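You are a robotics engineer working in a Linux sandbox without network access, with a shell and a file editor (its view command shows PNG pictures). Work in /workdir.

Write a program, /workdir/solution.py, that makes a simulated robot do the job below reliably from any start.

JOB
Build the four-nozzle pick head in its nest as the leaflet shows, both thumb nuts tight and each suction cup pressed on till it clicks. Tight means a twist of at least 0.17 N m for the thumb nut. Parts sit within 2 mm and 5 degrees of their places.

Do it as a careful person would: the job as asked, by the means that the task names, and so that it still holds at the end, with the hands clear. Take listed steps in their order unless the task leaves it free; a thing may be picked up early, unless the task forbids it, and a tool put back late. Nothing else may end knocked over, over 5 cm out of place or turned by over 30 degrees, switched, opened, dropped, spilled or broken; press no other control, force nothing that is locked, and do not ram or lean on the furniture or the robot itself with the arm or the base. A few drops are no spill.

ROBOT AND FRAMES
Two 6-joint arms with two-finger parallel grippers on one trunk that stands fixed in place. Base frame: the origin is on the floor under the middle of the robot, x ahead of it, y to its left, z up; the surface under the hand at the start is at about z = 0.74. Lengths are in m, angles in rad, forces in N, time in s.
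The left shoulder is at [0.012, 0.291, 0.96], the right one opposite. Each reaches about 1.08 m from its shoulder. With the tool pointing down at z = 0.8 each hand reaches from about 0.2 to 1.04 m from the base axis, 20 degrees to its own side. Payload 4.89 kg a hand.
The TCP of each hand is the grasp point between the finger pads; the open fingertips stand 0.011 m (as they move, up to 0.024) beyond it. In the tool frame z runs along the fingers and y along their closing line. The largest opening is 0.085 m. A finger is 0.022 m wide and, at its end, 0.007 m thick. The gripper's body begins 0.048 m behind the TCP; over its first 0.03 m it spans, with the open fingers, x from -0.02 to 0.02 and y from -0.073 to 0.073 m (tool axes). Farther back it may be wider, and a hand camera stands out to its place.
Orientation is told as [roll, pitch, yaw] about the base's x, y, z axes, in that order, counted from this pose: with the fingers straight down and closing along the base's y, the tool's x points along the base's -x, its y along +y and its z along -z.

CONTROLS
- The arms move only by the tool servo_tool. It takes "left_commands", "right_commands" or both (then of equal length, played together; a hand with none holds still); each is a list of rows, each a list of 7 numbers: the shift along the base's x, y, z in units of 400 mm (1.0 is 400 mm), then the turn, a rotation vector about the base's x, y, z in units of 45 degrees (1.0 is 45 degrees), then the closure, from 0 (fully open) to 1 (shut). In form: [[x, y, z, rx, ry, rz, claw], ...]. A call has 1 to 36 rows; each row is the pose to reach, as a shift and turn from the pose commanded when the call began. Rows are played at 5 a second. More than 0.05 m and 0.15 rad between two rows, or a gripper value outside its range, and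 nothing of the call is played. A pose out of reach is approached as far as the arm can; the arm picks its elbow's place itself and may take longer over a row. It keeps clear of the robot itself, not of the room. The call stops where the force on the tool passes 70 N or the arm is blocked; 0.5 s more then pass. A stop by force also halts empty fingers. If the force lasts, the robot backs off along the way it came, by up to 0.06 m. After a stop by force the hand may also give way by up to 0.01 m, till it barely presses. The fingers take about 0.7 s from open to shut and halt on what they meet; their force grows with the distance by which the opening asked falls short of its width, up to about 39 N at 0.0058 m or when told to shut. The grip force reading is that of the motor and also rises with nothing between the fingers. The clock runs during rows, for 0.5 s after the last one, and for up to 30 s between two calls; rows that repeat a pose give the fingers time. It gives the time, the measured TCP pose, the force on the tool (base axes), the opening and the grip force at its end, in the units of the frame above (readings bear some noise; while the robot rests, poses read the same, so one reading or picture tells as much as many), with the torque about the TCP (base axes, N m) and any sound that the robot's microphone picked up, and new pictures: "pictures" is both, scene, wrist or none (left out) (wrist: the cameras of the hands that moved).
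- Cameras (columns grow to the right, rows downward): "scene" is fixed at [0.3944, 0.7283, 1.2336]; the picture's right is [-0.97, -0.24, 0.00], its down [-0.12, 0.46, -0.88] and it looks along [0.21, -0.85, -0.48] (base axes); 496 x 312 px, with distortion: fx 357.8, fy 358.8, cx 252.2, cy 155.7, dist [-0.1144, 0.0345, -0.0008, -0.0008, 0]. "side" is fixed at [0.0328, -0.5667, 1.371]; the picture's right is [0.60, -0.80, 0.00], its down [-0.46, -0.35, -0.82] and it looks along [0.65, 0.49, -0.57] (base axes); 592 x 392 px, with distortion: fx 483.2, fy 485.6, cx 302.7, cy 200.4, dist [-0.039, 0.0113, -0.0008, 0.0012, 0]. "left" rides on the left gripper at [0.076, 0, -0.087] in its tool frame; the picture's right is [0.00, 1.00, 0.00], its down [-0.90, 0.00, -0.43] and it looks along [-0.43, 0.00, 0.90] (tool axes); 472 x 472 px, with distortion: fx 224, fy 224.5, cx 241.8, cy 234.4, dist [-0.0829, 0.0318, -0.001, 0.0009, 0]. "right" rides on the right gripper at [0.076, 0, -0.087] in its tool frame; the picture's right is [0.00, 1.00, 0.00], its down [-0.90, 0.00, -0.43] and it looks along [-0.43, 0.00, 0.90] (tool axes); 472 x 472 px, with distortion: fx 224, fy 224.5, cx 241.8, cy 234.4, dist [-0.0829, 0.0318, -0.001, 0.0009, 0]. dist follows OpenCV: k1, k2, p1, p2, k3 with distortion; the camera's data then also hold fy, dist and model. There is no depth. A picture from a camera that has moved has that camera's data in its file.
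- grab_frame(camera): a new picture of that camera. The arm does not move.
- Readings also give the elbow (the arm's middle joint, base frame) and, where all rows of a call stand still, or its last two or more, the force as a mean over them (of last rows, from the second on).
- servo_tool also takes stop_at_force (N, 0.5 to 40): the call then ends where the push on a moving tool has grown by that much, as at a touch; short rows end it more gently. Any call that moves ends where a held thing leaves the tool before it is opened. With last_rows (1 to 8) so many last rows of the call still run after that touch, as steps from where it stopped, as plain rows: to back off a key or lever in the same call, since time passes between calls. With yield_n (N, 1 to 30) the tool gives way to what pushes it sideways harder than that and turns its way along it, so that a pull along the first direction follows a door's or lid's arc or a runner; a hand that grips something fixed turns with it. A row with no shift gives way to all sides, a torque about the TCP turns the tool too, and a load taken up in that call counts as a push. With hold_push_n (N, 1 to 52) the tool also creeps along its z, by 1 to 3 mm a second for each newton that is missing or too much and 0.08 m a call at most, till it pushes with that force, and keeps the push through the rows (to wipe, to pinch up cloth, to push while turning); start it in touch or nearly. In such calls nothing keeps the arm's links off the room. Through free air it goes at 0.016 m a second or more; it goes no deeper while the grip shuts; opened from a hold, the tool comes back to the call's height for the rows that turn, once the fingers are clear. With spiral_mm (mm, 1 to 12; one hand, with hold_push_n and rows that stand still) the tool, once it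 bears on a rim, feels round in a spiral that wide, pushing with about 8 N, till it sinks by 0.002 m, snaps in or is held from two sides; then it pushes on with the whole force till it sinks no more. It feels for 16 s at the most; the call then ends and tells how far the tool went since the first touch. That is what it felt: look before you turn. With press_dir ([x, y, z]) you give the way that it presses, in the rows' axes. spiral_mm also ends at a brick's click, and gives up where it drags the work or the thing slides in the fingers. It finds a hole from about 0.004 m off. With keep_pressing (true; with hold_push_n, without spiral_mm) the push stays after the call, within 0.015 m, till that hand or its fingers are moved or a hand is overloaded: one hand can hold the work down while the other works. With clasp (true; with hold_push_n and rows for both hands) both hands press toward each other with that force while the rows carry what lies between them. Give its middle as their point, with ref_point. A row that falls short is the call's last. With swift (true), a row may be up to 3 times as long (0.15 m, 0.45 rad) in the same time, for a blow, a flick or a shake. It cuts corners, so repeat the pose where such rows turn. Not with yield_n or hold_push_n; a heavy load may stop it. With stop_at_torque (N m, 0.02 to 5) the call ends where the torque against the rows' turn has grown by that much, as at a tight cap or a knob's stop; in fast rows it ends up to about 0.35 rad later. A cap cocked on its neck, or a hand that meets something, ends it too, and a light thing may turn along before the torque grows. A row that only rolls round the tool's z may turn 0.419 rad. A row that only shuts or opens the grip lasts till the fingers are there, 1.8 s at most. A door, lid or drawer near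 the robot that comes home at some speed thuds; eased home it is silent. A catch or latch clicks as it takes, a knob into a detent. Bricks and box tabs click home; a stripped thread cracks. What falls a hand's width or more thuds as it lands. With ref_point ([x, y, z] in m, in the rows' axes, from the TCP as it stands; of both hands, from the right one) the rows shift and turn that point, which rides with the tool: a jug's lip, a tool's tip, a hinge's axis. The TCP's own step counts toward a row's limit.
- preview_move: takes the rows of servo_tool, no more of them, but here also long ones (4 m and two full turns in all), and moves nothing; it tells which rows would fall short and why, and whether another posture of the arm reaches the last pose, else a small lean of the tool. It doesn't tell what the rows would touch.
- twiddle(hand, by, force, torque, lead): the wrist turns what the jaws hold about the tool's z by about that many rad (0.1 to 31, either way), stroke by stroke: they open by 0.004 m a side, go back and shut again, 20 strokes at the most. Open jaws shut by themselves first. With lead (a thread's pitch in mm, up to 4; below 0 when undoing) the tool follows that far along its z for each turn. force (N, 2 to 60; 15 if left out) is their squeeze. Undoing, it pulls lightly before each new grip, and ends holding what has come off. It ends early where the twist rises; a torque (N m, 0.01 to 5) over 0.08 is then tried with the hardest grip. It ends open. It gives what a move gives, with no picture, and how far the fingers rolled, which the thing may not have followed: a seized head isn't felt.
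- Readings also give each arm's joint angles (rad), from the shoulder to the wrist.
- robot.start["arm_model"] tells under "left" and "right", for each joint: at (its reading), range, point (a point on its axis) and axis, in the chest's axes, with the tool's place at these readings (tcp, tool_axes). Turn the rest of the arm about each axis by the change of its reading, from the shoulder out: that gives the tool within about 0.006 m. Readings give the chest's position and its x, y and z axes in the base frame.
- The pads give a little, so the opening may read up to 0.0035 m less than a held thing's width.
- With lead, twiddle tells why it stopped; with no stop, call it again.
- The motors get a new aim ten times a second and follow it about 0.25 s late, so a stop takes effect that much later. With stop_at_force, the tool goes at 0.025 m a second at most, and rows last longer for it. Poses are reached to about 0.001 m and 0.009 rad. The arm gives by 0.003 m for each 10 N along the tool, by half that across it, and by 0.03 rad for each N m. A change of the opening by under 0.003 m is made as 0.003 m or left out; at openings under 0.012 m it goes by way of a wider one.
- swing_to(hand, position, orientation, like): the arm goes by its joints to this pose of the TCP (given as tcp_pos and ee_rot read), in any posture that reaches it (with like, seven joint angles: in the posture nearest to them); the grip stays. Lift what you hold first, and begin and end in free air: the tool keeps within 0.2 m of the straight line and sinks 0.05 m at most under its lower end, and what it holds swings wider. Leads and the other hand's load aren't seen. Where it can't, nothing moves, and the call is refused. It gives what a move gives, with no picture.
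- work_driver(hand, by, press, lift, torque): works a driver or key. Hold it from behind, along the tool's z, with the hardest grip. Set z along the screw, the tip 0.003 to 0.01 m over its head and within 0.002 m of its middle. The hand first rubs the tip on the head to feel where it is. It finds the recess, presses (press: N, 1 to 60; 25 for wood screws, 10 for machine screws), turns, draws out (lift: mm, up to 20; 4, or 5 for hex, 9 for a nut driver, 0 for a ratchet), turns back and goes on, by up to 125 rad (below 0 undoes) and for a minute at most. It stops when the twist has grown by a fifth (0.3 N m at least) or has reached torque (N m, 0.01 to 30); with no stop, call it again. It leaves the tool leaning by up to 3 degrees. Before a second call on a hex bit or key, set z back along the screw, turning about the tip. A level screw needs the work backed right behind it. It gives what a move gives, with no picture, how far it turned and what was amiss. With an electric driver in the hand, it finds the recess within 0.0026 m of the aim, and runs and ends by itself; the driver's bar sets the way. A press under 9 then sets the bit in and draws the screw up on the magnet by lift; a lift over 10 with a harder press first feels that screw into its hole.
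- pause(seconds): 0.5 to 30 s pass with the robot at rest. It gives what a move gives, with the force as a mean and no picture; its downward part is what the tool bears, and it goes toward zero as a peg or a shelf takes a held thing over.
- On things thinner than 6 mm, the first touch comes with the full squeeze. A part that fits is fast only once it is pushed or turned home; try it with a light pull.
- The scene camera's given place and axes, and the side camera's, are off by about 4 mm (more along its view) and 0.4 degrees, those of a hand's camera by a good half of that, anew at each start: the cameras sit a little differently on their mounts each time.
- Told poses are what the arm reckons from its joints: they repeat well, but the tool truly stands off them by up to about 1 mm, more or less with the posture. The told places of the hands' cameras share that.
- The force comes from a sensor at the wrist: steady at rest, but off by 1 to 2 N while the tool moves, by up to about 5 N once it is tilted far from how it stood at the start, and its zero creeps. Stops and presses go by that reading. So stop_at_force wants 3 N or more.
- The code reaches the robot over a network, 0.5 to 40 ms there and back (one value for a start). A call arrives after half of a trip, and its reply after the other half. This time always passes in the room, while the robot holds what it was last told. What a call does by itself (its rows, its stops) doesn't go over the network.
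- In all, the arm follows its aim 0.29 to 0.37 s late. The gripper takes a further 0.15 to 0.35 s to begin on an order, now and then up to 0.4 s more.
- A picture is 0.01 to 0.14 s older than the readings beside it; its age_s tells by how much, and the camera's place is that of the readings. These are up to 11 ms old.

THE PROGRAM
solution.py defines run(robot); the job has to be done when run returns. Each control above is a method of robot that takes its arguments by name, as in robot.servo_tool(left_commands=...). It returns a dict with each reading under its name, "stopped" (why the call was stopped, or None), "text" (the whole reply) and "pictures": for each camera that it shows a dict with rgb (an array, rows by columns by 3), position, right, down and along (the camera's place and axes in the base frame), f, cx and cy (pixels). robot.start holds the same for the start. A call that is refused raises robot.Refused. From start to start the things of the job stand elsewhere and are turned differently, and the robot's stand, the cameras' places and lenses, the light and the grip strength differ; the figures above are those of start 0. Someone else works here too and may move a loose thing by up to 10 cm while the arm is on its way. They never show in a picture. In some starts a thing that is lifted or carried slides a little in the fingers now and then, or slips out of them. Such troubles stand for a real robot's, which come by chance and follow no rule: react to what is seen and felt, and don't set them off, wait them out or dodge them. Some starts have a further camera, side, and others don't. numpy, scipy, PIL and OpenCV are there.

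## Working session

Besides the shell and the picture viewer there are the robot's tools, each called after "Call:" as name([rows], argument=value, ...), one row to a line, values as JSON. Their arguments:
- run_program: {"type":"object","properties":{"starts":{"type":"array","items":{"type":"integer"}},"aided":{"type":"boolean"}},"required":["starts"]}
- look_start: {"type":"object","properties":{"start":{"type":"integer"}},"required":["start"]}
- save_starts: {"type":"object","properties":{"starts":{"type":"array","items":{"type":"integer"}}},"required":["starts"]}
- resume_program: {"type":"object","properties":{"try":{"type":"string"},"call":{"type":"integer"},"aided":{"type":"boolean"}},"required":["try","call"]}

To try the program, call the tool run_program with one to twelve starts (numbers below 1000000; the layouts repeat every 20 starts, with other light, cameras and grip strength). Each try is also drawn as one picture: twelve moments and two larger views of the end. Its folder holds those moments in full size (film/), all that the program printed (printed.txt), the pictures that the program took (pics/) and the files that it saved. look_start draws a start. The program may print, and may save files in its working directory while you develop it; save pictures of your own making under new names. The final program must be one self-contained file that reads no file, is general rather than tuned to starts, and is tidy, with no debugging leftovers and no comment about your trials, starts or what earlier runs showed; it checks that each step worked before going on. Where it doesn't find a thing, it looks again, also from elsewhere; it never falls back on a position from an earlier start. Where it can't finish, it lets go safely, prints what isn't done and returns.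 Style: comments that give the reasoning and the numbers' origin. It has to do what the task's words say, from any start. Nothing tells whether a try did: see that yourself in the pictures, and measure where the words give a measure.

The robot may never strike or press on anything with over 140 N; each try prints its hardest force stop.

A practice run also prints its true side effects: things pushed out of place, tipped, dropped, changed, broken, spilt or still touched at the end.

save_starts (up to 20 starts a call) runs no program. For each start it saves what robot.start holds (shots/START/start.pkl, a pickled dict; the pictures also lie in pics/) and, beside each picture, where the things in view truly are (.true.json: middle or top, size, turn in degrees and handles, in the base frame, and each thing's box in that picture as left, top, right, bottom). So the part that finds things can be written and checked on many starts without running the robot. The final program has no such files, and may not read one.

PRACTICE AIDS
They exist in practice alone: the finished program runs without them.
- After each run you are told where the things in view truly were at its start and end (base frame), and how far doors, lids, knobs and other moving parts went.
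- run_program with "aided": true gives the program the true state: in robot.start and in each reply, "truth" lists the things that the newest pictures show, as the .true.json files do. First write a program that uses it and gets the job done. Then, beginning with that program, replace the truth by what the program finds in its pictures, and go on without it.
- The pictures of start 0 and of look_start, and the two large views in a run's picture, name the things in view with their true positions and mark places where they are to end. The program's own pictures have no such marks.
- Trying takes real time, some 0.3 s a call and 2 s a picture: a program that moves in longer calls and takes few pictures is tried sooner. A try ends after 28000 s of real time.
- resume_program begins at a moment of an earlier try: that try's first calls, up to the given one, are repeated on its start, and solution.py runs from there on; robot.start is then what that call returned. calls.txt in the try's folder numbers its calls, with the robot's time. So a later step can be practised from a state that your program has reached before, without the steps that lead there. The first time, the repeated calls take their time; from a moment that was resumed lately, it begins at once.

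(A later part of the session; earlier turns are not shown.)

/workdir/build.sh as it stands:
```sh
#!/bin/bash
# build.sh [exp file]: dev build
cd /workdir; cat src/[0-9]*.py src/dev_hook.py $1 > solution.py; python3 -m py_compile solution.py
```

```bash
cd /workdir && cat src/60_scene.py src/65_plan.py
```

```text
# ---------------------------------------------------------------- room for the hand

LEAFLET_LEAN = 0.57         # a leaflet leans back by this much for each metre of height
WALL = 0.19                 # behind a leaflet's lower edge


@functools.lru_cache(None)
def hand_points(gap_mm, fine):
    """Points on the hand's surface in the tool frame, and how uncertain the outline is at each."""
    points, doubt = [], []
    for box in hand_boxes(gap_mm / 1000):
        fingertip = box[5] > 0
        spacing = (0.004 if fingertip else 0.009) * (1 if fine else 2)
        ticks = [np.linspace(a, b, int(np.ceil((b - a) / spacing)) + 1) for a, b in box.reshape(3, 2)]
        grid = np.stack(np.meshgrid(*ticks), -1).reshape(-1, 3)
        points.append(grid[((grid == box[::2]) | (grid == box[1::2])).any(1)])
        doubt.append(np.full(len(points[-1]), 0.0 if fingertip else 0.003))
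    return np.vstack(points), np.concatenate(doubt)


class Scene:
    """What is known to be on the bench."""

    def __init__(self):
        self.things, self.leaflets = [], []
        self.strange = np.zeros((0, 7))     # solids over whatever else the survey showed
        self.hunches = []                   # the next best guesses of the last search
        self.refuted = []                   # guesses that a close look or the fingers have disproved

    def all(self, *kinds):
        return [thing for thing in self.things if thing.kind in kinds]

    def loose(self, *kinds):
        return [thing for thing in self.all(*kinds) if not thing.fitted]

    def fixtures(self):
        """The things that a small part can rest on."""
        return [thing for thing in self.things if not thing.round or (thing.fitted and thing.kind == "bush")]

    def one(self, kind):
        return self.all(kind)[0]

    def refute(self, thing):
        self.things.remove(thing)
        self.refuted.append(thing)
        self.hunches = [t for t in self.hunches if not self.is_refuted(t)]

    def is_refuted(self, thing):
        return any(t.lying == thing.lying and np.linalg.norm(t.middle - thing.middle) < 0.012 for t in self.refuted)

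    def follow_hunch(self, kind):
        for hunch in [t for t in self.hunches if t.kind == kind][:1]:
            self.hunches.remove(hunch)
            self.things.append(hunch)

    def solids(self, point, radius, without=()):
        near = np.hypot(*(self.strange[:, :2] - point[:2]).T) < radius
        return np.vstack([solids_near([t for t in self.things if t not in without], point, radius), self.strange[near]])

    def from_leaflets(self, points):
        """How far points are beside, behind and above each leaflet's lower edge."""
        x, y, z = np.moveaxis([leaflet.local(points) for leaflet in self.leaflets], -1, 0)
        return np.abs(x) - 0.214, y, z

    def before_leaflets(self, points):
        """Distance from the leaflets and from the wall behind them."""
        side, y, z = self.from_leaflets(points)
        face = (LEAFLET_LEAN * z - y) / np.hypot(1, LEAFLET_LEAN)
        return np.minimum(np.where(np.minimum(face, side) > 0, np.hypot(face, side), np.maximum(face, side)), WALL - y).min(0)

    def open_bench(self, points):
        """Leaves out the leaflets and what they cover in a view, as their drawings have the parts' colours."""
        side, y, _ = self.from_leaflets(points)
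        return ((y < -0.004) | (side > 0.011 + 0.6 * y)).all(0)

    def note_strangers(self, mosaic):
        """Covers what is neither bench nor a known thing with posts. Their height isn't seen, so it is
        taken as 30 mm and rises toward the middle of a large patch, up to 0.15 m."""
        known = distance_to(solids_near(self.things, mosaic.points[0, 0], 2.0), mosaic.points * [1, 1, 0]) < 0.016
        odd = (np.hypot(mosaic.logs[..., 1], mosaic.logs[..., 2]) > 0.15) & ~known & (self.before_leaflets(mosaic.points) > 0.012)
        depth = ndimage.distance_transform_edt(ndimage.binary_opening(odd, iterations=2)) * CELL
        depth = ndimage.maximum_filter(depth, 7)[3::7, 3::7]
        places, tops = mosaic.points[3::7, 3::7][depth > 0], np.clip(depth[depth > 0], 0.03, 0.15)
        self.strange = np.column_stack([places[:, :2], np.zeros((len(tops), 3)), np.full(len(tops), 0.009), BENCH + tops])

    def avoid(self, place):
        """Marks a place where something unseen was felt."""
        self.strange = np.vstack([self.strange, [place[0], place[1], 0, 0, 0, 0.015, BENCH + 0.03]])

    def room(self, arm, pose, gap, solids):
        """The hand's clearance at a pose from what stands up beside it; below zero if it is out of
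        reach, or within 1 mm of what lies under the fingertips."""
        if not (arm.reaches(*pose) and arm.reaches(pose[0] + UP * 0.05, pose[1])):
            return -1.0
        local, doubt = hand_points(round(gap * 1000), True)
        points = pose[0] + local @ pose[1].T
        _, _, elbow, first_joint, wrist, _ = arm.posture(*pose)
        joints = np.array([first_joint, wrist, (first_joint + wrist) / 2, 0.75 * first_joint + 0.25 * elbow])
        # The wrist's housings reach 60 mm from their axes.
        points, doubt = np.vstack([points, joints]), np.append(doubt, [0.075] * len(joints))
        lows = points[:, 2] - doubt
        near = lows < solids[:, 6].max(initial=0) + 0.012
        under = solids[:, 6] < lows.min() + 0.001
        below, beside = (np.min(distance_to(solids[which], points[near]) - doubt[near], initial=1) for which in (under, ~under))
        if min(below, lows.min() - BENCH) < 0.001:
            return -0.001
        return min(beside, np.min(self.before_leaflets(points) - doubt) - 0.003, 0.012)

    def lift_needed(self, points, solids, margin):
        """How far points have to rise to pass over everything by a margin."""
        side, y, z = self.from_leaflets(points)
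        lift = np.max(np.minimum((y + margin) / LEAFLET_LEAN, 0.29) - z, where=side < margin, initial=max(margin - z.min(), 0))
        points = points[points[:, 2] < solids[:, 6].max(initial=0) + margin]
        for top in np.unique(solids[:, 6]):
            over = distance_to(solids[solids[:, 6] == top], points * [1, 1, 0]) < margin
            lift = np.max(top + margin - points[:, 2], where=over, initial=lift)
        return lift

    def route(self, arm, end, load=None):
        """Poses from the hand's aim to `end`: straight up, across as low as what stands between allows,
        so that a part which slips doesn't fall far, and straight down. `load` is the held thing with
        its pose in the tool frame."""
        local = hand_points(round(arm.gap * 1000), False)[0]
        if load:
            local = np.vstack([local, load.corners()])
        line = [arm.aim] + arm.line(arm.aim, end, speed=0.3)
        heights = []
        for pos, axes in line:
            solids = self.solids(pos, 0.13)
            heights.append(pos[2] + self.lift_needed(pos + local @ axes.T, solids, 0.012))
        # Neighbouring poses share their need, as the arm lags and rounds its corners.
        heights = ndimage.maximum_filter1d(heights, 5, mode="nearest")
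        for _ in range(12):
            heights = np.maximum(heights, ndimage.maximum_filter1d(heights, 3, mode="nearest") - 0.012)
        across = [(np.append(pos[:2], z), axes) for (pos, axes), z in zip(line, heights)]
        poses = []
        if across[0][0][2] > arm.aim[0][2] + 0.002:
            poses += arm.line(arm.aim, across[0], speed=0.6) + across[:1]
        poses += across[3:-1:3] + across[-1:]
        if across[-1][0][2] > end[0][2] + 0.0002:
            poses += across[-1:] * 2 + arm.line(across[-1], end, speed=0.5)
        return poses


# ---------------------------------------------------------------- choosing a grip

# In mm: the height on a part that the pads have to cover, the height that they have to stay above
# while it is fitted, its width there, and how far it goes from meeting its counterpart to its seat.
GRIPS = {kind: np.array(row) / 1000 for kind, row in {
    "block": (18, 9, 34, 6), "bush": (22, 17.5, 16, 14), "shaft": (53, 45, 8, 22), "sleeve": (26, 18, 14, 50),
    "bar": (6, 1.5, 26, 22), "nut": (11, 4, 24.5, 8), "black cup": (20, 6, 20, 9.5), "blue cup": (20, 6, 16, 9.5),
}.items()}
YAWS = np.arange(-12, 12) * np.pi / 12
PAD = 0.011                 # half a finger's width
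MAX_TILT = np.radians(57)   # beyond this the hand's body comes down on the bench


class Move:
    """One pick and place. The arm takes `thing` with the tool at `grip`, holds it as `load` (its pose
    in the tool frame), and leaves it as `target` with the tool turned to `axes`, leaning by `tilt`."""

    def __init__(self, arm, thing, grip, load, width, opening, tilt):
        self.arm, self.thing, self.grip, self.load = arm, thing, grip, load
        self.width, self.opening, self.tilt = width, opening, tilt
        self.target = self.axes = None
        self.put_downs = 0

    release = property(lambda self: (self.target.pos - self.axes @ self.load.pos, self.axes))


def way_out(axes):
    """The steepest way up for open fingers that doesn't brush what is between them."""
    return unit(UP - axes[:, 1] * axes[2, 1])


def flat_holds(thing):
    """The ways to take the block or the bar, reckoned as if it lay level across; see holds."""
    cover, above, width, _ = GRIPS[thing.kind]
    slope = -np.arcsin(thing.axes[2, 0])
    lengthwise = turn(UP * thing.yaw) @ turn([0.0, slope, 0.0])
    axes = lengthwise @ turn([thing.on_side * np.copysign(np.pi / 2, thing.axes[2, 1]), 0.0, 0.0])
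    part = Thing(thing.kind, thing.middle - axes[:, 2] * HEIGHT[thing.kind] / 2, axes)
    high, deepest = cover - HEIGHT[thing.kind] / 2, cover - above
    if thing.on_side:
        high, deepest, width = width / 2 - 0.004, 0.005, HEIGHT[thing.kind]
    # A grip off the middle lets the block's weight turn it in the fingers; the bar is light.
    shifts = (0, 0.012, -0.012) if thing.kind == "block" else (0, 0.026, -0.026, 0.05, -0.05, 0.075, -0.075)
    return [(part, thing.yaw + half, sign * slope, part.middle + lengthwise @ [x, 0, high], deepest, width)
            for x in shifts for half, sign in ((0, 1), (np.pi, -1))]


def holds(thing, lay):
    """The ways to take a round part with a level closing line, as rows: the part (a sleeve either way
    round), the tool's yaw, the turn about the closing line that stands it up or lays it down, the
    point that the pads cover, how far the fingertips may pass that point, and the width."""
    cover, above, width, _ = GRIPS[thing.kind]
    rows = []
    for part in (thing, thing.flipped())[:1 + (thing.kind == "sleeve" and thing.lying)]:
        lean = np.arccos(np.clip(part.axis[2], -1, 1))
        # A part on its head is taken by what is then its upper end.
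        points = [(part.world(UP * (cover if lean < 2.0 or thing.kind == "shaft" else 0.0045)), width)]
        if lay and thing.kind == "shaft":
            points += [(part.world(UP * COLLAR), 0.015), (part.world(UP * 0.008), width)]
        rows += [(part, yaw + half, sign * (lean - lay * np.pi / 2), point, cover - above, across)
                 for point, across in points for yaw in ([part.course] if part.lying else YAWS)
                 for half, sign in ((0, 1), (np.pi, -1)) if sign > 0 or not part.upright]
    if lay and abs(thing.axis[2]) < 0.25:
        # End to end, for a part that lies in a pocket or against something.
        rows += [(thing, yaw, 0.0, thing.middle + UP * 0.003 + aside * heading(yaw), 0.009, HEIGHT[thing.kind])
                 for yaw in thing.course + np.array([0.5, -0.5]) * np.pi for aside in (0, 0.006, -0.006)]
    return rows


def pad_place(limits, deepest):
    """Where the middle of the fingertips should be, along the tool's x and z, from the point to be
    covered, and how far that point then is from the pad's edges. Each limit is a tilt of the tool
    and how far below the point the pads may reach at that tilt."""
    x = np.linspace(-0.008, 0.008, 33)
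    z = np.min([(below - x * np.sin(-tilt) - PAD * abs(np.sin(tilt))) / np.cos(tilt) for tilt, below in limits], 0)
    z = np.minimum(z, deepest)
    inside = np.minimum(z, PAD - np.abs(x))
    best = np.argmax(np.minimum(inside, 0.005) + 0.1 * z - 0.05 * np.abs(x))
    return np.array([x[best], 0.0, z[best]]), inside[best]


def placed(load, axes, target):
    """Where a load ends when it is left at a target with the tool turned to `axes`."""
    thing = Thing(load.kind, target.pos, axes @ load.axes, target.fitted)
    return thing if thing.upright else thing.over(target.pos)


def find_release(scene, move, yaw, targets, need):
    """Sets the move's target and last pose to the first that leaves the hand `need` of room. At the
    pick head the fingers close across the block if they can, as its parts stand close together."""
    load = move.load
    for target in targets:
        solids = scene.solids(target.pos, 0.3, [move.thing])
        across = sorted([target.yaw, target.yaw + np.pi], key=lambda y: abs(wrap(y - yaw)))
        others = sorted(YAWS[::2], key=lambda y: abs(wrap(y - yaw)))
        if load.round and not target.fitted:
            across = [yaw]
        for turned in across + others * (load.round and not (target.fitted and target.kind == "nut")):
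            move.axes = tool_axes(turned, move.tilt)
            if move.thing.on_side:
                # It is rolled 13 degrees past its balance, so that it tips onto its foot when let go.
                roll = np.arctan(HEIGHT[load.kind] / WIDTH[load.kind]) + 0.23
                move.axes = turn(unit(swing_onto(move.axes @ load.axis, UP)) * roll) @ move.axes
            move.target = placed(load, move.axes, target)
            # A round part is only laid down where, and so turned that, it can be stood up next.
            if scene.room(move.arm, move.release, move.opening, solids) >= need and (
                    move.target.upright or not load.round or plan_move(scene, [move.arm], move.target, [target], need=0.004)):
                return True
    return False


def plan_move(scene, arms, thing, targets, lay=False, need=0.0012):
    """The plainest move of a thing to one of the targets that leaves `need` of room round the
    fingers, or None. It ends upright, or lying with `lay`. The first arm is preferred."""
    above, goal, level = GRIPS[thing.kind][1], targets[0], thing.foothold()[2]
    options = []
    for part, yaw, over, point, deepest, width in holds(thing, lay) if thing.round else flat_holds(thing):
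        left_at = placed(Thing(part.kind, part.pos, tool_axes(yaw, over).T @ part.axes), tool_axes(yaw), goal)
        below = left_at.world(part.local(point))[2] - goal.pos[2] - (above if goal.fitted else 0.0015)
        off_middle = np.hypot(*part.local(point)[:2])
        for tilt in over / 2 + np.radians([0, 8, -8, 16, -16, 26, -26, 45, -45]):
            # A nut has to be held square for the wrist to screw it on.
            askew = off_middle > 0.06 or (goal.kind == "nut" and abs(tilt) + abs(over) > 0.01)
            if max(abs(tilt), abs(tilt - over)) > MAX_TILT or (goal.fitted and askew):
                continue
            for lift in (0.0015, 0.0045, 0.0072):
                tip, inside = pad_place([(tilt, point[2] - level - lift), (tilt - over, below)], deepest)
                if inside > 0.0022:
                    turned = abs(wrap(yaw - goal.yaw, np.pi)) if goal.fitted else abs(wrap(yaw))
                    cost = 3 * abs(tilt - over / 2) + 30 * lift - 400 * min(inside, 0.004) + 0.2 * turned + 20 * off_middle
                    options += [(cost + 0.4 * k + 0.05 * abs(wrap(yaw - np.arctan2(*-arm.aim_axes[1::-1, 0]))),
                                 arm, part, yaw, tilt, over, point, tip, width) for k, arm in enumerate(arms)]
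    solids, tried, dead_ends = scene.solids(thing.middle, 0.3, [thing]), set(), set()
    for _, arm, part, yaw, tilt, over, point, tip, width in sorted(options, key=lambda option: option[0]):
        axes = tool_axes(yaw, tilt)
        pos = point + axes @ (tip - UP * tip_reach(width))
        load = Thing(part.kind, (part.pos - pos) @ axes, axes.T @ part.axes)
        held = (arm.side, *np.round(load.pos, 4), round(tilt - over, 2))
        if held in dead_ends or (held, yaw) in tried:
            continue
        tried.add((held, yaw))
        if not thing.round:
            pos, axes = carried((pos, axes), part, thing)
        for opening in (width + 0.010, width + 0.006):
            if scene.room(arm, (pos, axes), opening, solids) >= need:
                move = Move(arm, thing, (pos, axes), load, width, opening, tilt - over)
                if find_release(scene, move, yaw, targets, min(need, 0.002)):
                    return move
                dead_ends.add(held)
                break
    return None


def carried(pose, old, new):
    """A tool pose that keeps its place on a thing as that goes from `old` to `new`."""
    return new.world(old.local(pose[0])), new.axes @ old.axes.T @ pose[1]


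def plan_shove(scene, arms, thing):
    """For a thing that no grip has room at: an arm, and the first and last pose for its shut fingers
    to push the thing to where it lies more freely. Other small parts may be pushed along."""
    every = scene.solids(thing.middle, 0.4, [thing])
    fixed = scene.solids(thing.middle, 0.4, [thing] + [t for t in scene.loose(*ROUND) if not t.racked])
    body, options = thing.corners() + UP * 0.0025, []
    for course in YAWS + (thing.course if thing.round else thing.yaw):
        for length in (0.02, 0.045, 0.09):
            path = body + heading(course) * np.linspace(0.005, length, 8)[:, None, None]
            if distance_to(fixed, path).min() > -0.0005 and scene.before_leaflets(path).min() > 0.03:
                room = np.minimum(distance_to(every, path[-1]), 0.025).mean()
                options.append((room - 0.05 * length, course, length))
    for _, course, length in sorted(options, reverse=True):
        way, across = heading(course), heading(course + np.pi / 2)
        for aside, arm, yaw in itertools.product((0, 0.006, -0.006), arms, course + np.arange(4) * np.pi / 2):
            track = body[np.abs((body - thing.middle) @ across - aside) < PAD] - thing.middle
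            start = thing.middle + across * aside + way * (np.min(track @ way) - PAD - 0.004) + UP * (tip_reach(0) - 0.002)
            poses = [(start + way * k * (length + 0.004), tool_axes(yaw)) for k in (0, 0.5, 1)]
            if all(scene.room(arm, pose, 0.0, solids) > 0.0005 for pose, solids in zip(poses, (every, fixed, fixed))):
                return arm, poses[0], poses[-1]
    return None


def free_places(scene, arms, thing):
    """A few roomy places for a part on the open bench before the nest, which both arms reach."""
    nest = scene.one("nest").pos
    grid = np.stack(np.meshgrid(np.arange(0.40, nest[0] + 0.1, 0.015), nest[1] + np.arange(-0.25, 0.25, 0.015), [BENCH]), -1)
    grid = grid.reshape(-1, 3)
    solids = scene.solids(nest, 1.0, [thing])
    places = []
    for axes in [np.eye(3)] if thing.round else [turn(UP * yaw) for yaw in (0, -np.pi / 2, -np.pi / 4, np.pi / 4)]:
        body = Thing(thing.kind, np.zeros(3), axes).corners()[::5] * [1.08, 1, 0]
        clear = np.minimum(distance_to(solids, grid[:, None] + body).min(1), scene.before_leaflets(grid) - 0.1)
        far = np.max([np.linalg.norm((grid - arm.base)[:, :2], axis=1) for arm in arms], 0)
        merit = np.minimum(clear, 0.06) - 0.06 * np.linalg.norm(grid - thing.middle, axis=1) - np.maximum(far - 0.72, 0) / 4
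        for _ in range(4):
            best = merit.argmax()
            if clear[best] > 0.012:
                places.append((merit[best], Thing(thing.kind, grid[best], axes)))
            merit = np.where(np.linalg.norm(grid - grid[best], axis=1) < 0.05, -1, merit)
    return [place for _, place in sorted(places, key=lambda row: -row[0])]
```

```bash
cd /workdir && cat src/70_survey.py src/dev_hook.py main_dev.py
```

```text
# ---------------------------------------------------------------- looking round

PARTS = {"bush": 4, "shaft": 4, "sleeve": 2, "nut": 2, "black cup": 2, "blue cup": 2}
FLAT_PARTS = ("shaft rack", "rack", "block", "bar")


class Watcher:
    """Moves the hands about and keeps the scene up to date from their cameras."""

    def __init__(self, robot):
        self.link = Link(robot)
        self.arms = [Arm(self.link, "left"), Arm(self.link, "right")]
        self.scene = Scene()
        self.area = None                    # the low and high corners of where the parts can be

    def arms_for(self, point):
        """Both arms, the nearer first; one that is out already saves parking it."""
        return sorted(self.arms, key=lambda arm: np.linalg.norm(point - arm.base) + 0.1 * self.parked(arm))

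    def parked(self, arm):
        return arm.aim[0][1] * arm.sign > 0.54 and arm.aim[0][0] < 0.4

    def park(self, arm):
        if not self.parked(arm):
            arm.play(self.scene.route(arm, (np.array([0.36, 0.56 * arm.sign, 0.98]), tool_axes(0.0))))

    def go(self, arm, pose, load=None):
        """Takes a hand to a pose, with the other one out of its way."""
        self.park(self.arms[arm is self.arms[0]])
        stopped = arm.play(self.scene.route(arm, pose, load))
        if stopped:
            raise Setback(f"the {arm.side} hand was stopped: {stopped}")

    def within_reach(self, arm, pose):
        """A pose for a picture, raised over what stands there and drawn toward the shoulder as needed."""
        pos, axes = pose
        while arm.posture(pos, axes)[0] < 0.02 and np.linalg.norm((pos - arm.base)[:2]) > 0.5:
            pos = pos + 0.01 * unit((arm.base - pos) * [1, 1, 0])
        if self.scene.leaflets:
            points = pos + hand_points(round(arm.gap * 1000), False)[0] @ axes.T
            pos = pos + UP * self.scene.lift_needed(points, self.scene.solids(pos, 0.13), 0.02)
        return pos, axes

    def peer(self, arm, point, height, back, side=0.0, tilt=0.0):
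        """A view of a point from `back` before it; `side` swings the camera round it from the shoulder's side."""
        yaw = np.arctan2(*(point - arm.base)[1::-1]) + side
        self.go(arm, self.within_reach(arm, camera_at(point + UP * height - back * heading(yaw), yaw, tilt)))
        return look(arm)

    def face_head(self, arm, point, side=0.0):
        """A slanting view across the pick head, from where its parts don't hide each other."""
        across = self.scene.one("nest").yaw + np.pi / 2 - np.arctan2(*(point - arm.base)[1::-1])
        return self.peer(arm, point, 0.12, 0.115, across + side, -0.25)

    def look_down(self, places):
        """A view from each hand, with its camera at these places."""
        move_both(self.arms, [self.within_reach(arm, camera_at(place, 0.0)) for arm, place in zip(self.arms, places)])
        return [look(arm) for arm in self.arms]

    def sweep(self, middle, height=1.02):
        """Sixteen views, two at a time, of the bench round the nest."""
        views, pairs = [], [(0.33, -0.11), (0.11, -0.33)]
        for ahead in (0.10, -0.03, -0.16, -0.27):
            for pair in pairs:
                views += self.look_down([[middle[0] + ahead, np.clip(middle[1], -0.08, 0.08) + y, height] for y in pair])
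            pairs.reverse()
        return views

    def survey(self):
        """Finds the nest from high up and the rest from 0.28 m over the bench, and calibrates the
        cameras on the flat things."""
        scene = self.scene
        views = self.look_down([[0.60, 0.16, 1.12], [0.60, -0.16, 1.12]])
        x, y, _ = find_flat("nest", views, (0.4, -0.4), (0.9, 0.4), []).pos
        views += self.sweep((x, y))
        self.area = np.array([x - 0.38, -0.56]), np.array([x + 0.24, 0.52])
        nest = find_flat("nest", views, (x - 0.1, y - 0.25), (x + 0.1, y + 0.25), [])
        # The job's own leaflet stands behind the nest, and that of another kit farther to the right.
        scene.things, scene.leaflets = [nest], [find_leaflet(views, nest, *limits) for limits in ((-0.4, 0.4), (-1.0, -0.42))]
        for kind in ("rack", "rack", "block", "bar"):
            scene.things.append(find_flat(kind, views, *self.area, scene.things, scene.open_bench))
        max(scene.all("rack"), key=lambda t: t.pos[1]).kind = "shaft rack"
        nest.pos = nest.world([0, 0.002, 0])
        # Till the stock is taken, the hands keep clear of where the shafts may stand.
        scene.things += self.empty_holes()
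        for arm in self.arms[::-1]:
            # Turning the hand about the nest tells a shift of the camera from one of the arm.
            outward = np.arctan2(*(nest.pos - arm.base)[1::-1])
            views += [self.peer(arm, nest.pos, 0.22, back, side, tilt) for back, side, tilt in
                      ((0.05, -1.7, 0.0), (0.12, -outward, -0.35), (0.0, -outward, 0.2), (0.05, 1.7, 0.0))]
        scene.things = scene.fixtures()
        calibrate(self.arms, scene.things, views, (6, 4, 3, 2))
        for thing in scene.things:
            slide_along(thing, best_views(views, thing.middle, 8), self.around(thing))
        calibrate(self.arms, scene.things, views, (3, 2, 1.5, 1.5))
        self.take_stock(views, *self.area)
        scene.note_strangers(Mosaic(views, 0.01, (x - 0.38, -0.7), (x + 0.3, 0.6)))

    def complete_stock(self):
        """Makes sure of every part before the block covers the nest, where a dark one may hide."""
        for attempt in (1, 2, 3):
            while doubtful := [t for t in self.scene.loose(*PARTS) if t.in_doubt and t.score < SURE]:
                self.inspect(doubtful[0])
            lacking = [kind for kind in (*PARTS, *FLAT_PARTS) if self.missing(kind)]
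            if not lacking or attempt == 3:
                return
            self.search_all(attempt, lacking[0])

    def missing(self, kind):
        return PARTS.get(kind, 1) - len(self.scene.all(kind))

    def take_stock(self, views, low, high, sought=None):
        """Brings the loose things of an area up to date: drops what the views don't bear out, and
        looks there for all that is missing, with more pains for the kind that is sought."""
        scene = self.scene
        for thing in scene.loose(*PARTS, *FLAT_PARTS):
            inside = np.all((low < thing.middle[:2]) & (thing.middle[:2] < high))
            if inside and self.confirm(thing, best_views(views, thing.middle)) < 0.45:
                scene.things.remove(thing)
        for kind in FLAT_PARTS:
            if self.missing(kind):
                thing = settle(kind, views, low - 0.06, high + 0.06, scene)
                if thing.score > 0.45:
                    scene.things.append(thing)
        for shaft in self.empty_holes():
            if self.missing("shaft") and self.confirm(shaft, best_views(views, shaft.middle)) > 0.45:
                scene.things.append(shaft)
        wanted = {kind: self.missing(kind) for kind in PARTS}
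        if any(wanted.values()):
            parts, scene.hunches = find_parts(wanted, views, low, high, scene, sought)
            scene.things += parts

    def empty_holes(self):
        """A shaft for each hole of the rack that none is known to stand in."""
        holes = [Thing("shaft", rack.world(hole), racked=True) for rack in self.scene.all("shaft rack") for hole in RACK_HOLES]
        return [hole for hole in holes if all(np.linalg.norm(hole.pos - t.pos) > 0.01 for t in self.scene.all("shaft"))]

    def around(self, thing):
        """The solids that may hide a thing."""
        others = [t for t in self.scene.things if t.kind != thing.kind or np.linalg.norm(t.middle - thing.middle) > 0.006]
        return solids_near(others, thing.middle, 0.08 if thing.round else 0.15)

    def confirm(self, thing, views, reaches=(4, 3, 2, 1.5)):
        """Mends a thing's place from fresh views and rates it there."""
        solids = self.around(thing)
        # A shaft's place follows better from its rack than from its own glinting outline.
        if not thing.racked:
            refine(thing, views, solids, FLAT if thing.lying or not thing.round else SLIDE, reaches)
        thing.score = rate(thing, views, solids)
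        return thing.score

    def inspect(self, thing):
        """Takes a close look from two sides at a part that has fallen or is in doubt, and puts what
        it shows in the part's stead. A standing shaft only shows its shape in a slanting view."""
        scene, arm, standing = self.scene, self.arms_for(thing.middle)[0], thing.kind == "shaft" and not thing.lying
        views = [self.peer(arm, thing.middle, 0.15, 0.035 + 0.08 * standing, side, -0.25 * standing) for side in (-0.9, 0.9)]
        if thing.kind == "shaft" and thing.lying:
            found = identify_shaft(thing.middle, thing.course, views, scene.fixtures())
        else:
            found = identify([thing.kind], thing.middle, views, scene.fixtures(), first=thing)
        log('inspect', thing.kind, found.pos, found.axis, found.score)
        # Only the job's own parts are to be expected on its fixtures, where they also stand out less.
        on_fixture = distance_to(solids_near(scene.fixtures(), found.middle, 0.05), found.middle * [1, 1, 0]) < 0.01
        enough = 0.5 if standing else 0.33 if on_fixture else 0.42 if found.kind == "shaft" else 0.55
        known = any(t is not thing and np.linalg.norm(t.middle - found.middle) < 0.012 for t in scene.all(thing.kind))
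        if known or found.score < enough:
            scene.refute(thing)
            return scene.follow_hunch(thing.kind)
        if found.kind == "bush" and not groove_on_top(found, views):
            found = found.flipped()
        found.views = views
        scene.things[scene.things.index(thing)] = found

    def search(self, place, sought):
        """Looks again round a place; what is moved or falls stays within about 0.1 m."""
        arm = self.arms_for(place)[0]
        place = np.append(place[:2], BENCH)
        views = [self.peer(arm, place + 0.07 * heading(angle), 0.25, 0.03) for angle in np.pi * np.array([0.25, 0.75, 1.25, 1.75])]
        self.take_stock(views, place[:2] - 0.15, place[:2] + 0.15, sought)

    def search_all(self, attempt, sought):
        """Looks over the whole bench, from other places at each attempt and farther afield."""
        for arm in self.arms:
            self.park(arm)
        views = self.sweep(self.scene.one("nest").pos[:2] + 0.04 * heading(2.1 * attempt)[:2], 1.02 + 0.02 * attempt)
        self.take_stock(views, self.area[0] - 0.03 * attempt, self.area[1] + 0.03 * attempt, sought)


# ---- development only
import pickle, time, os, sys, glob
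class Logged:
    def __init__(s, robot):
        global LG; LG = s
        s._r = robot; s.start = robot.start; s.Refused = robot.Refused; s.n = 0
        s.f = open('log.pkl', 'wb'); pickle.dump(('start', {}, robot.start), s.f)
    def __getattr__(s, name):
        def f(**kw):
            o = getattr(s._r, name)(**kw); s.n += 1
            pickle.dump((name, kw, o), s.f); s.f.flush()
            return o
        return f
def show(a, tag=''):
    o = a.link.reply
    print('%-8s #%d' % (tag, a.link.robot.n), 'p', (a.pos * 1000).round(1), 'F', a.force.round(1), 'T', a.read('wrist_torque').round(2), 'gap %.1f' % (a.gap * 1000), a.read('gripper_force'), o['stopped'] or '', o.get('sound') or '')
def keep(job):
    d = dict(arms=[{k: v for k, v in a.__dict__.items() if k != 'link'} for a in job.arms], area=job.area,
             things=[dict(t.__dict__, views=[]) for t in job.scene.things], leaflet=[l.__dict__ for l in job.scene.leaflets], strange=job.scene.strange)
    pickle.dump(d, open('state_%d.pkl' % job.link.robot.n, 'wb')); return job.link.robot.n
def restore(job, run, n):
    d = pickle.load(open('/workdir/runs/%s/state_%d.pkl' % (run, n), 'rb'))
    for a, x in zip(job.arms, d['arms']): a.__dict__.update(x)
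    def mk(x):
        t = Thing(x['kind'], x['pos']); t.racked = x['kind'] == 'shaft' and x['axes'][2, 2] > .96 and not x['fitted']; t.__dict__.update(x); return t
    job.area = d['area']; job.scene.things = [mk(x) for x in d['things']]; job.scene.leaflets = [mk(l) for l in d['leaflet']] if isinstance(d['leaflet'], list) else [mk(d['leaflet']), Thing('leaflet', job.scene.one('nest').pos + [.19, -.72, 0], turn(UP * -np.pi / 2))]; job.scene.strange = d['strange']
    job.link.robot.n = n
np.set_printoptions(suppress=True, linewidth=170, precision=4)

LG = None
def log(*a):
    def f(x):
        if isinstance(x, np.ndarray): return '[' + ' '.join('%.3f' % v if np.abs(x).max() < 1.05 and False else '%.4g' % round(v, 3) for v in x) + ']'
        if isinstance(x, (float, np.floating)): return '%.3g' % x
        return str(x).replace('\n', ' / ').replace("; the commanded pose now lies on the row's line, as far along as the tool got", '').replace('the force on the tool changed by as much as was asked', 'touch')[:260]
    with open('dev.txt', 'a') as o: o.write('#%d %.0fs ' % (LG.n if LG else 0, time.process_time()) + ' '.join(map(f, a)) + '\n')
_print = print
def print(*a, **k):
    _print(*a, **k)
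    if LG: log('PRINT', *a)
def sabotage(chances, seed):
    rng = np.random.default_rng(seed); count = {}; real = Builder.go
    def go(job, arm, pose, load=None):
        if load is not None and rng.random() < chances.get(load.kind, 0) and count.get(load.kind, 0) < chances.get('max', 2):
            count[load.kind] = count.get(load.kind, 0) + 1
            job.park(job.arms[arm is job.arms[0]])
            poses = job.scene.route(arm, pose, load); k = rng.integers(2, len(poses) + 1)
            if rng.random() < 0.6: k = min(k, rng.integers(2, 9))
            arm.play(poses[:k]); arm.set_gap(arm.gap + 0.014); arm.stay(3)
            log('SABOTAGE', load.kind, k, len(poses), arm.pos)
            arm.set_gap(0.0)
            if arm.gap > 0.004: log('still held', arm.gap)
            raise Setback('sabotage')
        return real(job, arm, pose, load)
    Builder.go = go
def slides(chances, seed):
    rng = np.random.default_rng(seed); count = {}; real = Builder.pick
    def pick(job, move):
        kind = move.load.kind
        if rng.random() < chances.get(kind, 0) and count.get(kind, 0) < chances.get('max', 2):
            count[kind] = count.get(kind, 0) + 1
            pos, axes = move.grip; th = np.radians(rng.uniform(2, chances.get('lean', 6))) * rng.choice([-1, 1]); s = rng.uniform(.001, .006) * (0.3 if kind == 'bar' else 1)
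            P = UP * (tip_reach(move.width) - .005); new = axes @ turn([0, th, 0.])
            move.grip = (pos + axes @ P - new @ P + UP * s, new)
            log('SLIDE', kind, np.degrees(th), s * 1000)
        return real(job, move)
    Builder.pick = pick
_fit, _run = Builder.fit, run
def fit(job, *step):
    log('==== STEP', [s[:2] for s in STEPS].index(step[:2]), step[0], keep(job))
    if step[0] == 'block': log('stock', *['%s %.2f' % (t.kind[:3], t.score) for t in job.scene.things])
    return _fit(job, *step)
Builder.fit = fit
def run(robot):
    start = int(re.findall(r'start(\d+)', os.getcwd())[0])
    if 1000 <= start < 2000: sabotage({'block': .5, 'bar': .5, 'shaft': .3, 'nut': .3, 'blue cup': .3, 'black cup': .3, 'bush': .15, 'sleeve': .3, 'max': 1}, start)
    if 2000 <= start < 3000: slides({'block': .8, 'bar': .8, 'shaft': .6, 'nut': .6, 'blue cup': .6, 'black cup': .6, 'bush': .4, 'sleeve': .6, 'max': 2}, start)
    if 3000 <= start < 4000:
        slides({'shaft': .6, 'max': 3, 'lean': 10}, start); sabotage({'shaft': .2, 'max': 1}, start + 1); del STEPS[9:]
    _run(Logged(robot))
    log('cpu %.0f' % time.process_time())
```

```bash
cd /workdir && cat src/80_job.py
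```

```text
# ---------------------------------------------------------------- building the pick head

# The leaflet's steps in their order: the part, its place along the block and the height of its foot
# above the block's. Place 1 is at the left as seen from the nest's label.
STEPS = ([("block", 0.0, 0.0)] + [("bush", x, 0.010) for x in PITCHES] + [("shaft", x, 0.014) for x in PITCHES]
         + [("sleeve", x, 0.024) for x in STUDS] + [("bar", 0.0, 0.058)] + [("nut", x, 0.066) for x in STUDS]
         + [("black cup", x, 0.0705) for x in PITCHES[::2]] + [("blue cup", x, 0.0705) for x in PITCHES[1::2]])
NEST_FLOOR = 0.010
TOUCH = 5.0                 # N: well above the force sensor's error in motion
SLIP = 0.008                # a part may hang this much lower in the fingers than it was taken
CUP_PUSH = 20.0             # N: a cup snaps on at 10 to 14
NUT_TORQUE = 0.25           # N m: the 0.17 asked for, with a margin
THREAD, CHAMFER = 0.0064, 0.0016    # a nut sinks over its stud's chamfer, then runs down the thread
DOWN = [0.0, 0.0, -1.0]
FASTENED = ("nut", "black cup", "blue cup")

# Where to feel for a hole, as shift and twist. The chamfers catch about 1 mm, so the rings overlap.
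TAPS = ([(0.0, 0.0)] * 2 + [(0.0012 * heading(a), 0.0) for a in np.radians([0, 180, 60, 240, 120, 300])]
        + [(0.0, twist) for twist in (0.012, -0.012)]
        + [(0.0022 * heading(a), 0.0) for a in np.radians([30, 90, 150, 210, 270, 330])])


class Builder(Watcher):
    """Fits the parts one by one, and mends what goes wrong on the way."""

    def __init__(self, robot):
        super().__init__(robot)
        self.under_way = None               # the move that is begun and not yet checked
        self.doubted = []                   # places where a last look failed to show the part

    # ---- taking a part

    def pick(self, move):
        arm, thing, (pos, axes) = move.arm, move.thing, move.grip
        self.under_way = move
        arm.set_gap(move.opening)
        out, tips = way_out(axes), pos + axes[:, 2] * tip_reach(move.width)
        body = np.vstack(thing.hulls()[:None if thing.round else 1]) - tips
        depth = np.max(body[np.abs(body @ axes[:, 0]) < 0.04] @ out) + abs(axes[:, 0] @ out) * PAD
        self.go(arm, (pos + out * (depth + 0.012), axes))
        # A last look from just above, as someone may have moved it meanwhile.
        view, planned = look(arm), thing.copy()
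        if len(visible_outline(thing, view, self.around(thing))[0]) > 20:
            self.confirm(thing, [view] + thing.views)
            seen = self.confirm(thing.copy(), [view], ())
            log('hover', thing.kind, arm.side, (thing.middle - planned.middle) * 1000, seen)
            if seen < min(0.3, 0.5 * planned.score) or np.linalg.norm(thing.middle - planned.middle) > 0.004:
                self.doubt(planned)
                thing.pos, thing.axes = planned.pos, planned.axes
        pos, axes = carried((pos, axes), planned, thing)
        arm.move(pos, axes, stop_at_force=TOUCH)
        if arm.pos[2] > pos[2] + 0.002:
            raise Setback(f"the fingers met something at the {thing.kind}")
        arm.set_gap(0.0)
        log('grip', thing.kind, (arm.pos - pos) * 1000, arm.gap * 1000)
        # The pads give up to 3.5 mm, and a cup's rubber gives too.
        if not move.width - 0.0055 < arm.gap < move.width + 0.003:
            if arm.gap < 0.002:
                self.scene.refute(thing)
            self.let_go(move)
            raise Setback(f"the fingers missed the {thing.kind}")
        # The jaws centre the part between them; along the pads it stays where it stood.
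        move.load.pos += (pos - arm.pos) @ axes * [1, 0, 1]
        self.scene.things.remove(thing)

    def doubt(self, thing):
        """Asks for a search, unless one has found the thing again at this very place: steel and black
        rubber can be hard to see from a slanting hand."""
        if all(np.linalg.norm(thing.middle - place) > 0.003 for place in self.doubted):
            self.doubted.append(thing.middle)
            raise Setback(f"the {thing.kind} is not where it was")

    def holding(self, move):
        return move.arm.closure == 1 and move.arm.gap > 0.55 * move.width

    def check_held(self, move):
        if not self.holding(move):
            raise Setback(f"the {move.load.kind} slipped out of the fingers")

    # ---- leaving it

    def deliver(self, move):
        arm, target = move.arm, move.target
        entry = GRIPS[target.kind][3] * target.fitted
        self.go(arm, (move.release[0] + UP * (entry + 0.012), move.axes), move.load)
        self.check_held(move)
        if not target.fitted:
            self.stand(move)
        elif target.kind == "nut":
            self.lower(move, TAPS, CHAMFER, THREAD)
            self.screw_on(move)
        elif "cup" in target.kind:
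            self.press_on(move)
        elif target.kind == "shaft":
            # Held 53 mm from its foot, a shaft only misses if it has swung between the pads, and feeling
            # round would swing it off the bush. Stood on the bench it rights itself and is taken anew.
            self.lower(move, TAPS[:2 if move.thing.racked else 8], entry)
        else:
            self.lower(move, TAPS, entry)
        self.let_go(move)
        self.check_placed(move)
        self.under_way = None

    def tap(self, move, taps, height=0.0):
        """Lowers the part till it bears, at one place after another round its own. Yields each time
        how far it still is from `height` above its seat."""
        arm, (seat, axes) = move.arm, move.release
        for k, (shift, twist) in enumerate(taps):
            place, turned = seat + shift + UP * (height - 0.005), turn(UP * twist) @ axes
            lifted = arm.aim[0] + UP * 0.003
            across = [(lifted, arm.aim_axes)] + [(np.append(place[:2], lifted[2]), turned)] * 2
            arm.play(across * (k > 0) + [(place, turned)], free=False, stop_at_force=TOUCH)
            log('tap', (arm.pos - seat) * 1000, arm.force, arm.link.reply['stopped'])
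            self.check_held(move)
            yield arm.pos[2] - seat[2] - height

    def lower(self, move, taps, entry, height=0.0):
        """Lets the part sink by `entry` into its hole. As it may have slid in the fingers, it also
        counts as in where it sinks below the rim felt beside that place."""
        rim = entry
        for short in self.tap(move, taps, height):
            if short < min(SLIP, rim - 0.45 * entry):
                return
            rim = max(rim, short)
        raise Setback(f"the {move.load.kind} did not go home")

    def stand(self, move):
        """Stands the part on the bench. Anything that it could meet there is 14 mm high or more."""
        if next(self.tap(move, TAPS[:1])) > 0.012:
            self.scene.avoid(move.target.middle)
            raise Setback(f"the {move.load.kind} met something on the bench")

    def press_on(self, move):
        """Presses a cup over its shaft's tip till it is heard to snap."""
        arm = move.arm
        for _ in self.tap(move, TAPS[:8]):
            arm.stay(8, hold_push_n=CUP_PUSH, press_dir=DOWN)
            log('press', (arm.pos - move.release[0]) * 1000, arm.force, self.link.heard("snap"), self.link.reply['stopped'])
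            snapped = self.link.heard("snap", "click")
            arm.shift(UP * (0.001 if snapped else 0.004), free=False)
            if snapped:
                return
        raise Setback(f"the {move.load.kind} did not click")

    def twiddle(self, arm, **options):
        """Returns how far the fingers rolled and what was told."""
        text = self.link.call("twiddle", hand=arm.side, force=15, **options)["text"]
        arm.take_over()
        log('twiddle', arm.pos * 1000, arm.gap, text[text.find('fingers rolled'):])
        return float((re.findall(r"fingers rolled: (-?[\d.]+)", text) or [0])[0]), text

    def screw_on(self, move):
        """Runs the nut down its 1 mm thread, which takes about 38 rad, and tightens it."""
        arm, seat = move.arm, move.release[0]
        total, tight = 0.0, False
        while total < 90 and not tight:
            rolled, text = self.twiddle(arm, by=20, torque=NUT_TORQUE, lead=1.0)
            total, tight = total + max(rolled, 1.0), "rose to the torque" in text
            if "hold nothing" in text:
                raise Setback("the nut fell off its stud")
            if not tight:
                # 5 mm above the plain grip the pads still cover the knurl and sweep over the next shaft.
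                arm.move(seat + UP * 0.005, free=False, stop_at_force=TOUCH)
        if tight and total > 28:
            return
        # It bound early or never took the thread: undo it, which ends with the nut in the fingers.
        for _ in range(5):
            self.twiddle(arm, by=-20, torque=2 * NUT_TORQUE, lead=-1.0)
            if arm.gap < move.width + 0.003:
                arm.set_gap(0.0)
                break
        raise Setback("the nut did not run down and come tight")

    def let_go(self, move):
        if move.arm.closure == 1:
            move.arm.set_gap(max(move.opening, move.arm.gap + 0.005))

    def check_placed(self, move):
        """Lifts the hand off the part and makes sure from a picture that it is where it belongs. Nuts
        and cups have proved that already, by the torque and the snap."""
        arm, target = move.arm, move.target
        lift = max(target.round * (target.solids()[:, 6].max() + 0.03 - arm.aim[0][2]), 0.03)
        arm.shift(way_out(move.axes) * lift, 0.6)
        self.scene.things.append(target)
        if not target.fitted:
            # It stands off its place by as much as it had slid along the pads.
            views = [look(arm)]
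            there = self.confirm(scan(target, views, self.around(target), 0.009), views) > 0.4
            log('placed', target.kind, target.pos, target.score)
        elif target.kind in FASTENED:
            there = True
        else:
            view = look(arm)
            if target.kind in ("block", "bush", "shaft"):
                self.follow_block(view, 1.0 if target.kind == "block" else 0.5)
            there = self.rise_of(target, [self.face_head(arm, target.middle) if target.kind == "shaft" else view]) == 0
        if not there:
            self.scene.things.remove(target)
            raise Setback(f"the {target.kind} is not plain to see in its place")

    def follow_block(self, view, share):
        """The block has some play in the nest, and the arm stands up to 1 mm off its readings, so the
        head's place is kept up to date from the views taken right over it."""
        block, head = self.scene.one("block"), [t for t in self.scene.things if t.fitted]
        shift = np.clip(refine(block.copy(), [view], self.around(block), SLIDE).pos - block.pos, -0.001, 0.001)
        log('follow', shift * 1000)
        for thing in head:
            thing.pos = thing.pos + share * shift

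    def rise_of(self, part, views):
        """How far above its seat the views show a part, or None if they don't show it."""
        solids = self.around(part)
        rises = np.arange(0.004 * (part.kind in FASTENED), GRIPS[part.kind][3] + 0.002, 0.002)
        scores = np.array([rate(part.copy(UP * rise), views, solids) for rise in rises])
        log('seated', part.kind, np.round(scores, 2)[:10])
        # A slim part looks much the same a little higher, so the seat has the benefit of the doubt.
        best = np.argmax(scores - 0.15 * (rises > 0))
        return rises[best] if scores[best] > 0.45 else None

    # ---- getting parts ready

    def plan(self, things, targets, lay=False):
        """A move of any of these things: a roomy one if there is one, else a tight one."""
        for need in (0.004, 0.0012):
            for thing in things:
                move = plan_move(self.scene, self.arms_for((2 * thing.middle + targets[0].pos) / 3), thing, targets, lay, need)
                if move:
                    return move
        return None

    def set_aside(self, thing, spared=()):
        """Gets a thing one move nearer to standing free: stands it on a free place, or lays it there,
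        or takes away its nearest neighbour, or pushes it clear."""
        if thing.in_doubt:
            return self.inspect(thing)
        places = free_places(self.scene, self.arms, thing)
        for lay in (False, True) if thing.round and not thing.upright else (False,):
            move = places and self.plan([thing], places, lay)
            if move:
                log('ASIDE', thing.kind, thing.pos, thing.axis, '->', move.target.pos, move.target.axis)
                self.pick(move)
                return self.deliver(move)
        near = self.near(thing, 0.04, spared)
        if near:
            return self.set_aside(near[0], (*spared, thing))
        return self.shove(spared[0] if spared else thing)

    def shove(self, thing):
        plan = plan_shove(self.scene, self.arms_for(thing.middle), thing)
        if plan:
            arm, start, end = plan
            log('SHOVE', thing.kind, thing.middle, start[0], end[0])
            arm.set_gap(0.0)
            self.go(arm, (start[0] + UP * 0.03, start[1]))
            if not arm.move(*start, stop_at_force=TOUCH):
                arm.move(*end, stop_at_force=2 * TOUCH)
            arm.shift(0.003 * unit(start[0] - end[0]))
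        self.scene.things.remove(thing)
        self.search(thing.middle, thing.kind)
        raise Setback(f"there was no room to take the {thing.kind}")

    def near(self, thing, margin, spared=()):
        """The loose small parts within a margin of a thing's footprint, nearest first."""
        rows = [(distance_to(thing.solids(), t.corners() * [1, 1, 0]).min(), t) for t in self.scene.loose(*ROUND)
                if t is not thing and t not in spared and not t.racked]
        return [t for distance, t in sorted(rows, key=lambda row: row[0]) if distance < margin]

    def advance(self, goal):
        """Does the next thing toward having a part fitted at a goal."""
        parts = sorted(self.scene.loose(goal.kind),
                       key=lambda t: (t.in_doubt, not t.upright, np.linalg.norm(t.middle - goal.pos)))
        riders = [t for t in self.near(parts[0], -0.002) if not goal.round and t.foothold()[2] > parts[0].middle[2]]
        in_the_way = self.near(goal, 0.004) + riders
        if in_the_way:
            return self.set_aside(in_the_way[0])
        move = self.plan([t for t in parts if t.standing and not t.in_doubt], [goal])
        if not move:
            return self.set_aside(parts[0])
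        self.pick(move)
        return self.deliver(move)

    # ---- mending

    def put_down(self, move):
        """Leaves what the hand still holds on a free place. Returns whether there was one."""
        yaw, places = np.arctan2(*-move.axes[1::-1, 0]), free_places(self.scene, self.arms, move.thing)
        move.put_downs += 1
        if move.put_downs > 3 or not find_release(self.scene, move, yaw, places, 0.002):
            return False
        self.deliver(move)
        return True

    def find_at_seat(self, arm, part):
        """Looks from two sides whether a part is in its place after all, or stands on top of it."""
        arm.shift(UP * 0.04)
        arm.set_gap(FULL_GAP)
        rise = self.rise_of(part, [self.face_head(arm, part.middle, side) for side in (-0.45, 0.45)])
        if rise is not None:
            part.fitted, part.pos, part.score = rise == 0, part.pos + UP * rise, 1.0
            self.scene.things.append(part)
        return rise is not None

    def recover(self, move):
        """After a setback: frees the hand, then looks where it went wrong, and all over if need be."""
        if self.holding(move) and self.put_down(move):
            return
        self.let_go(move)
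        arm, kind, place = move.arm, move.load.kind, move.arm.pos
        over_seat = move.target.fitted and np.linalg.norm((place - move.release[0])[:2]) < 0.03
        if not (over_seat and self.missing(kind) and self.find_at_seat(arm, move.target)):
            # The hand stops some way past where it lost the part.
            back = move.grip[0] - place
            self.search(place + unit(back) * min(0.07, np.linalg.norm(back) / 2), kind)
        self.under_way = None
        if self.missing(kind):
            self.search_all(0, kind)

    def fit(self, kind, x, z):
        """Carries out one step of the leaflet. Returns whether it is done."""
        nest, setbacks, sweeps = self.scene.one("nest"), 0, 0
        for _ in range(50):
            foot = nest.world(UP * NEST_FLOOR) if kind == "block" else self.scene.one("block").pos
            goal = Thing(kind, foot + nest.axes @ [x, 0, z], nest.axes, fitted=True)
            if any(t.fitted and np.linalg.norm(t.pos - goal.pos) < 0.005 for t in self.scene.all(kind)):
                return True
            if setbacks > 8 or (sweeps == 3 and not self.under_way and not self.scene.loose(kind)):
                break
            try:
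                if self.under_way:
                    self.recover(self.under_way)
                elif self.scene.loose(kind):
                    self.advance(goal)
                else:
                    sweeps += 1
                    self.search_all(sweeps, kind)
            except Setback as setback:
                print(f"{setback}; trying again")
                setbacks += 1
        return False

    def withdraw(self):
        """Takes both hands away. What one still holds is first put down, if need be where it came from."""
        move = self.under_way
        if move and self.holding(move):
            with contextlib.suppress(Setback):
                self.put_down(move)
        if move and self.holding(move):
            move.arm.play(self.scene.route(move.arm, (move.grip[0] + UP * 0.03, move.grip[1]), move.load))
            move.arm.move(*move.grip, stop_at_force=TOUCH)
        if move:
            self.let_go(move)
        for arm in self.arms:
            self.park(arm)


def run(robot):
    job, steps = Builder(robot), list(STEPS)
    try:
        job.survey()
        job.complete_stock()
        while steps and job.fit(*steps[0]):
            steps.pop(0)
    except (Setback, robot.Refused) as trouble:
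        print(f"Giving up: {trouble}")
    job.withdraw()
    print("Not fitted: " + ", ".join(kind for kind, _, _ in steps) if steps else "The pick head is built.")
```

```bash
cd /workdir && ./build.sh main_dev.py && rm -rf src_v6 && cp -r src src_v6 && wc -l solution.py && df -h /workdir | tail -1 && du -sh runs
```

```text
2034 solution.py
/dev/vda        252G  7.7G   74G  10% /
5.9G	runs
```

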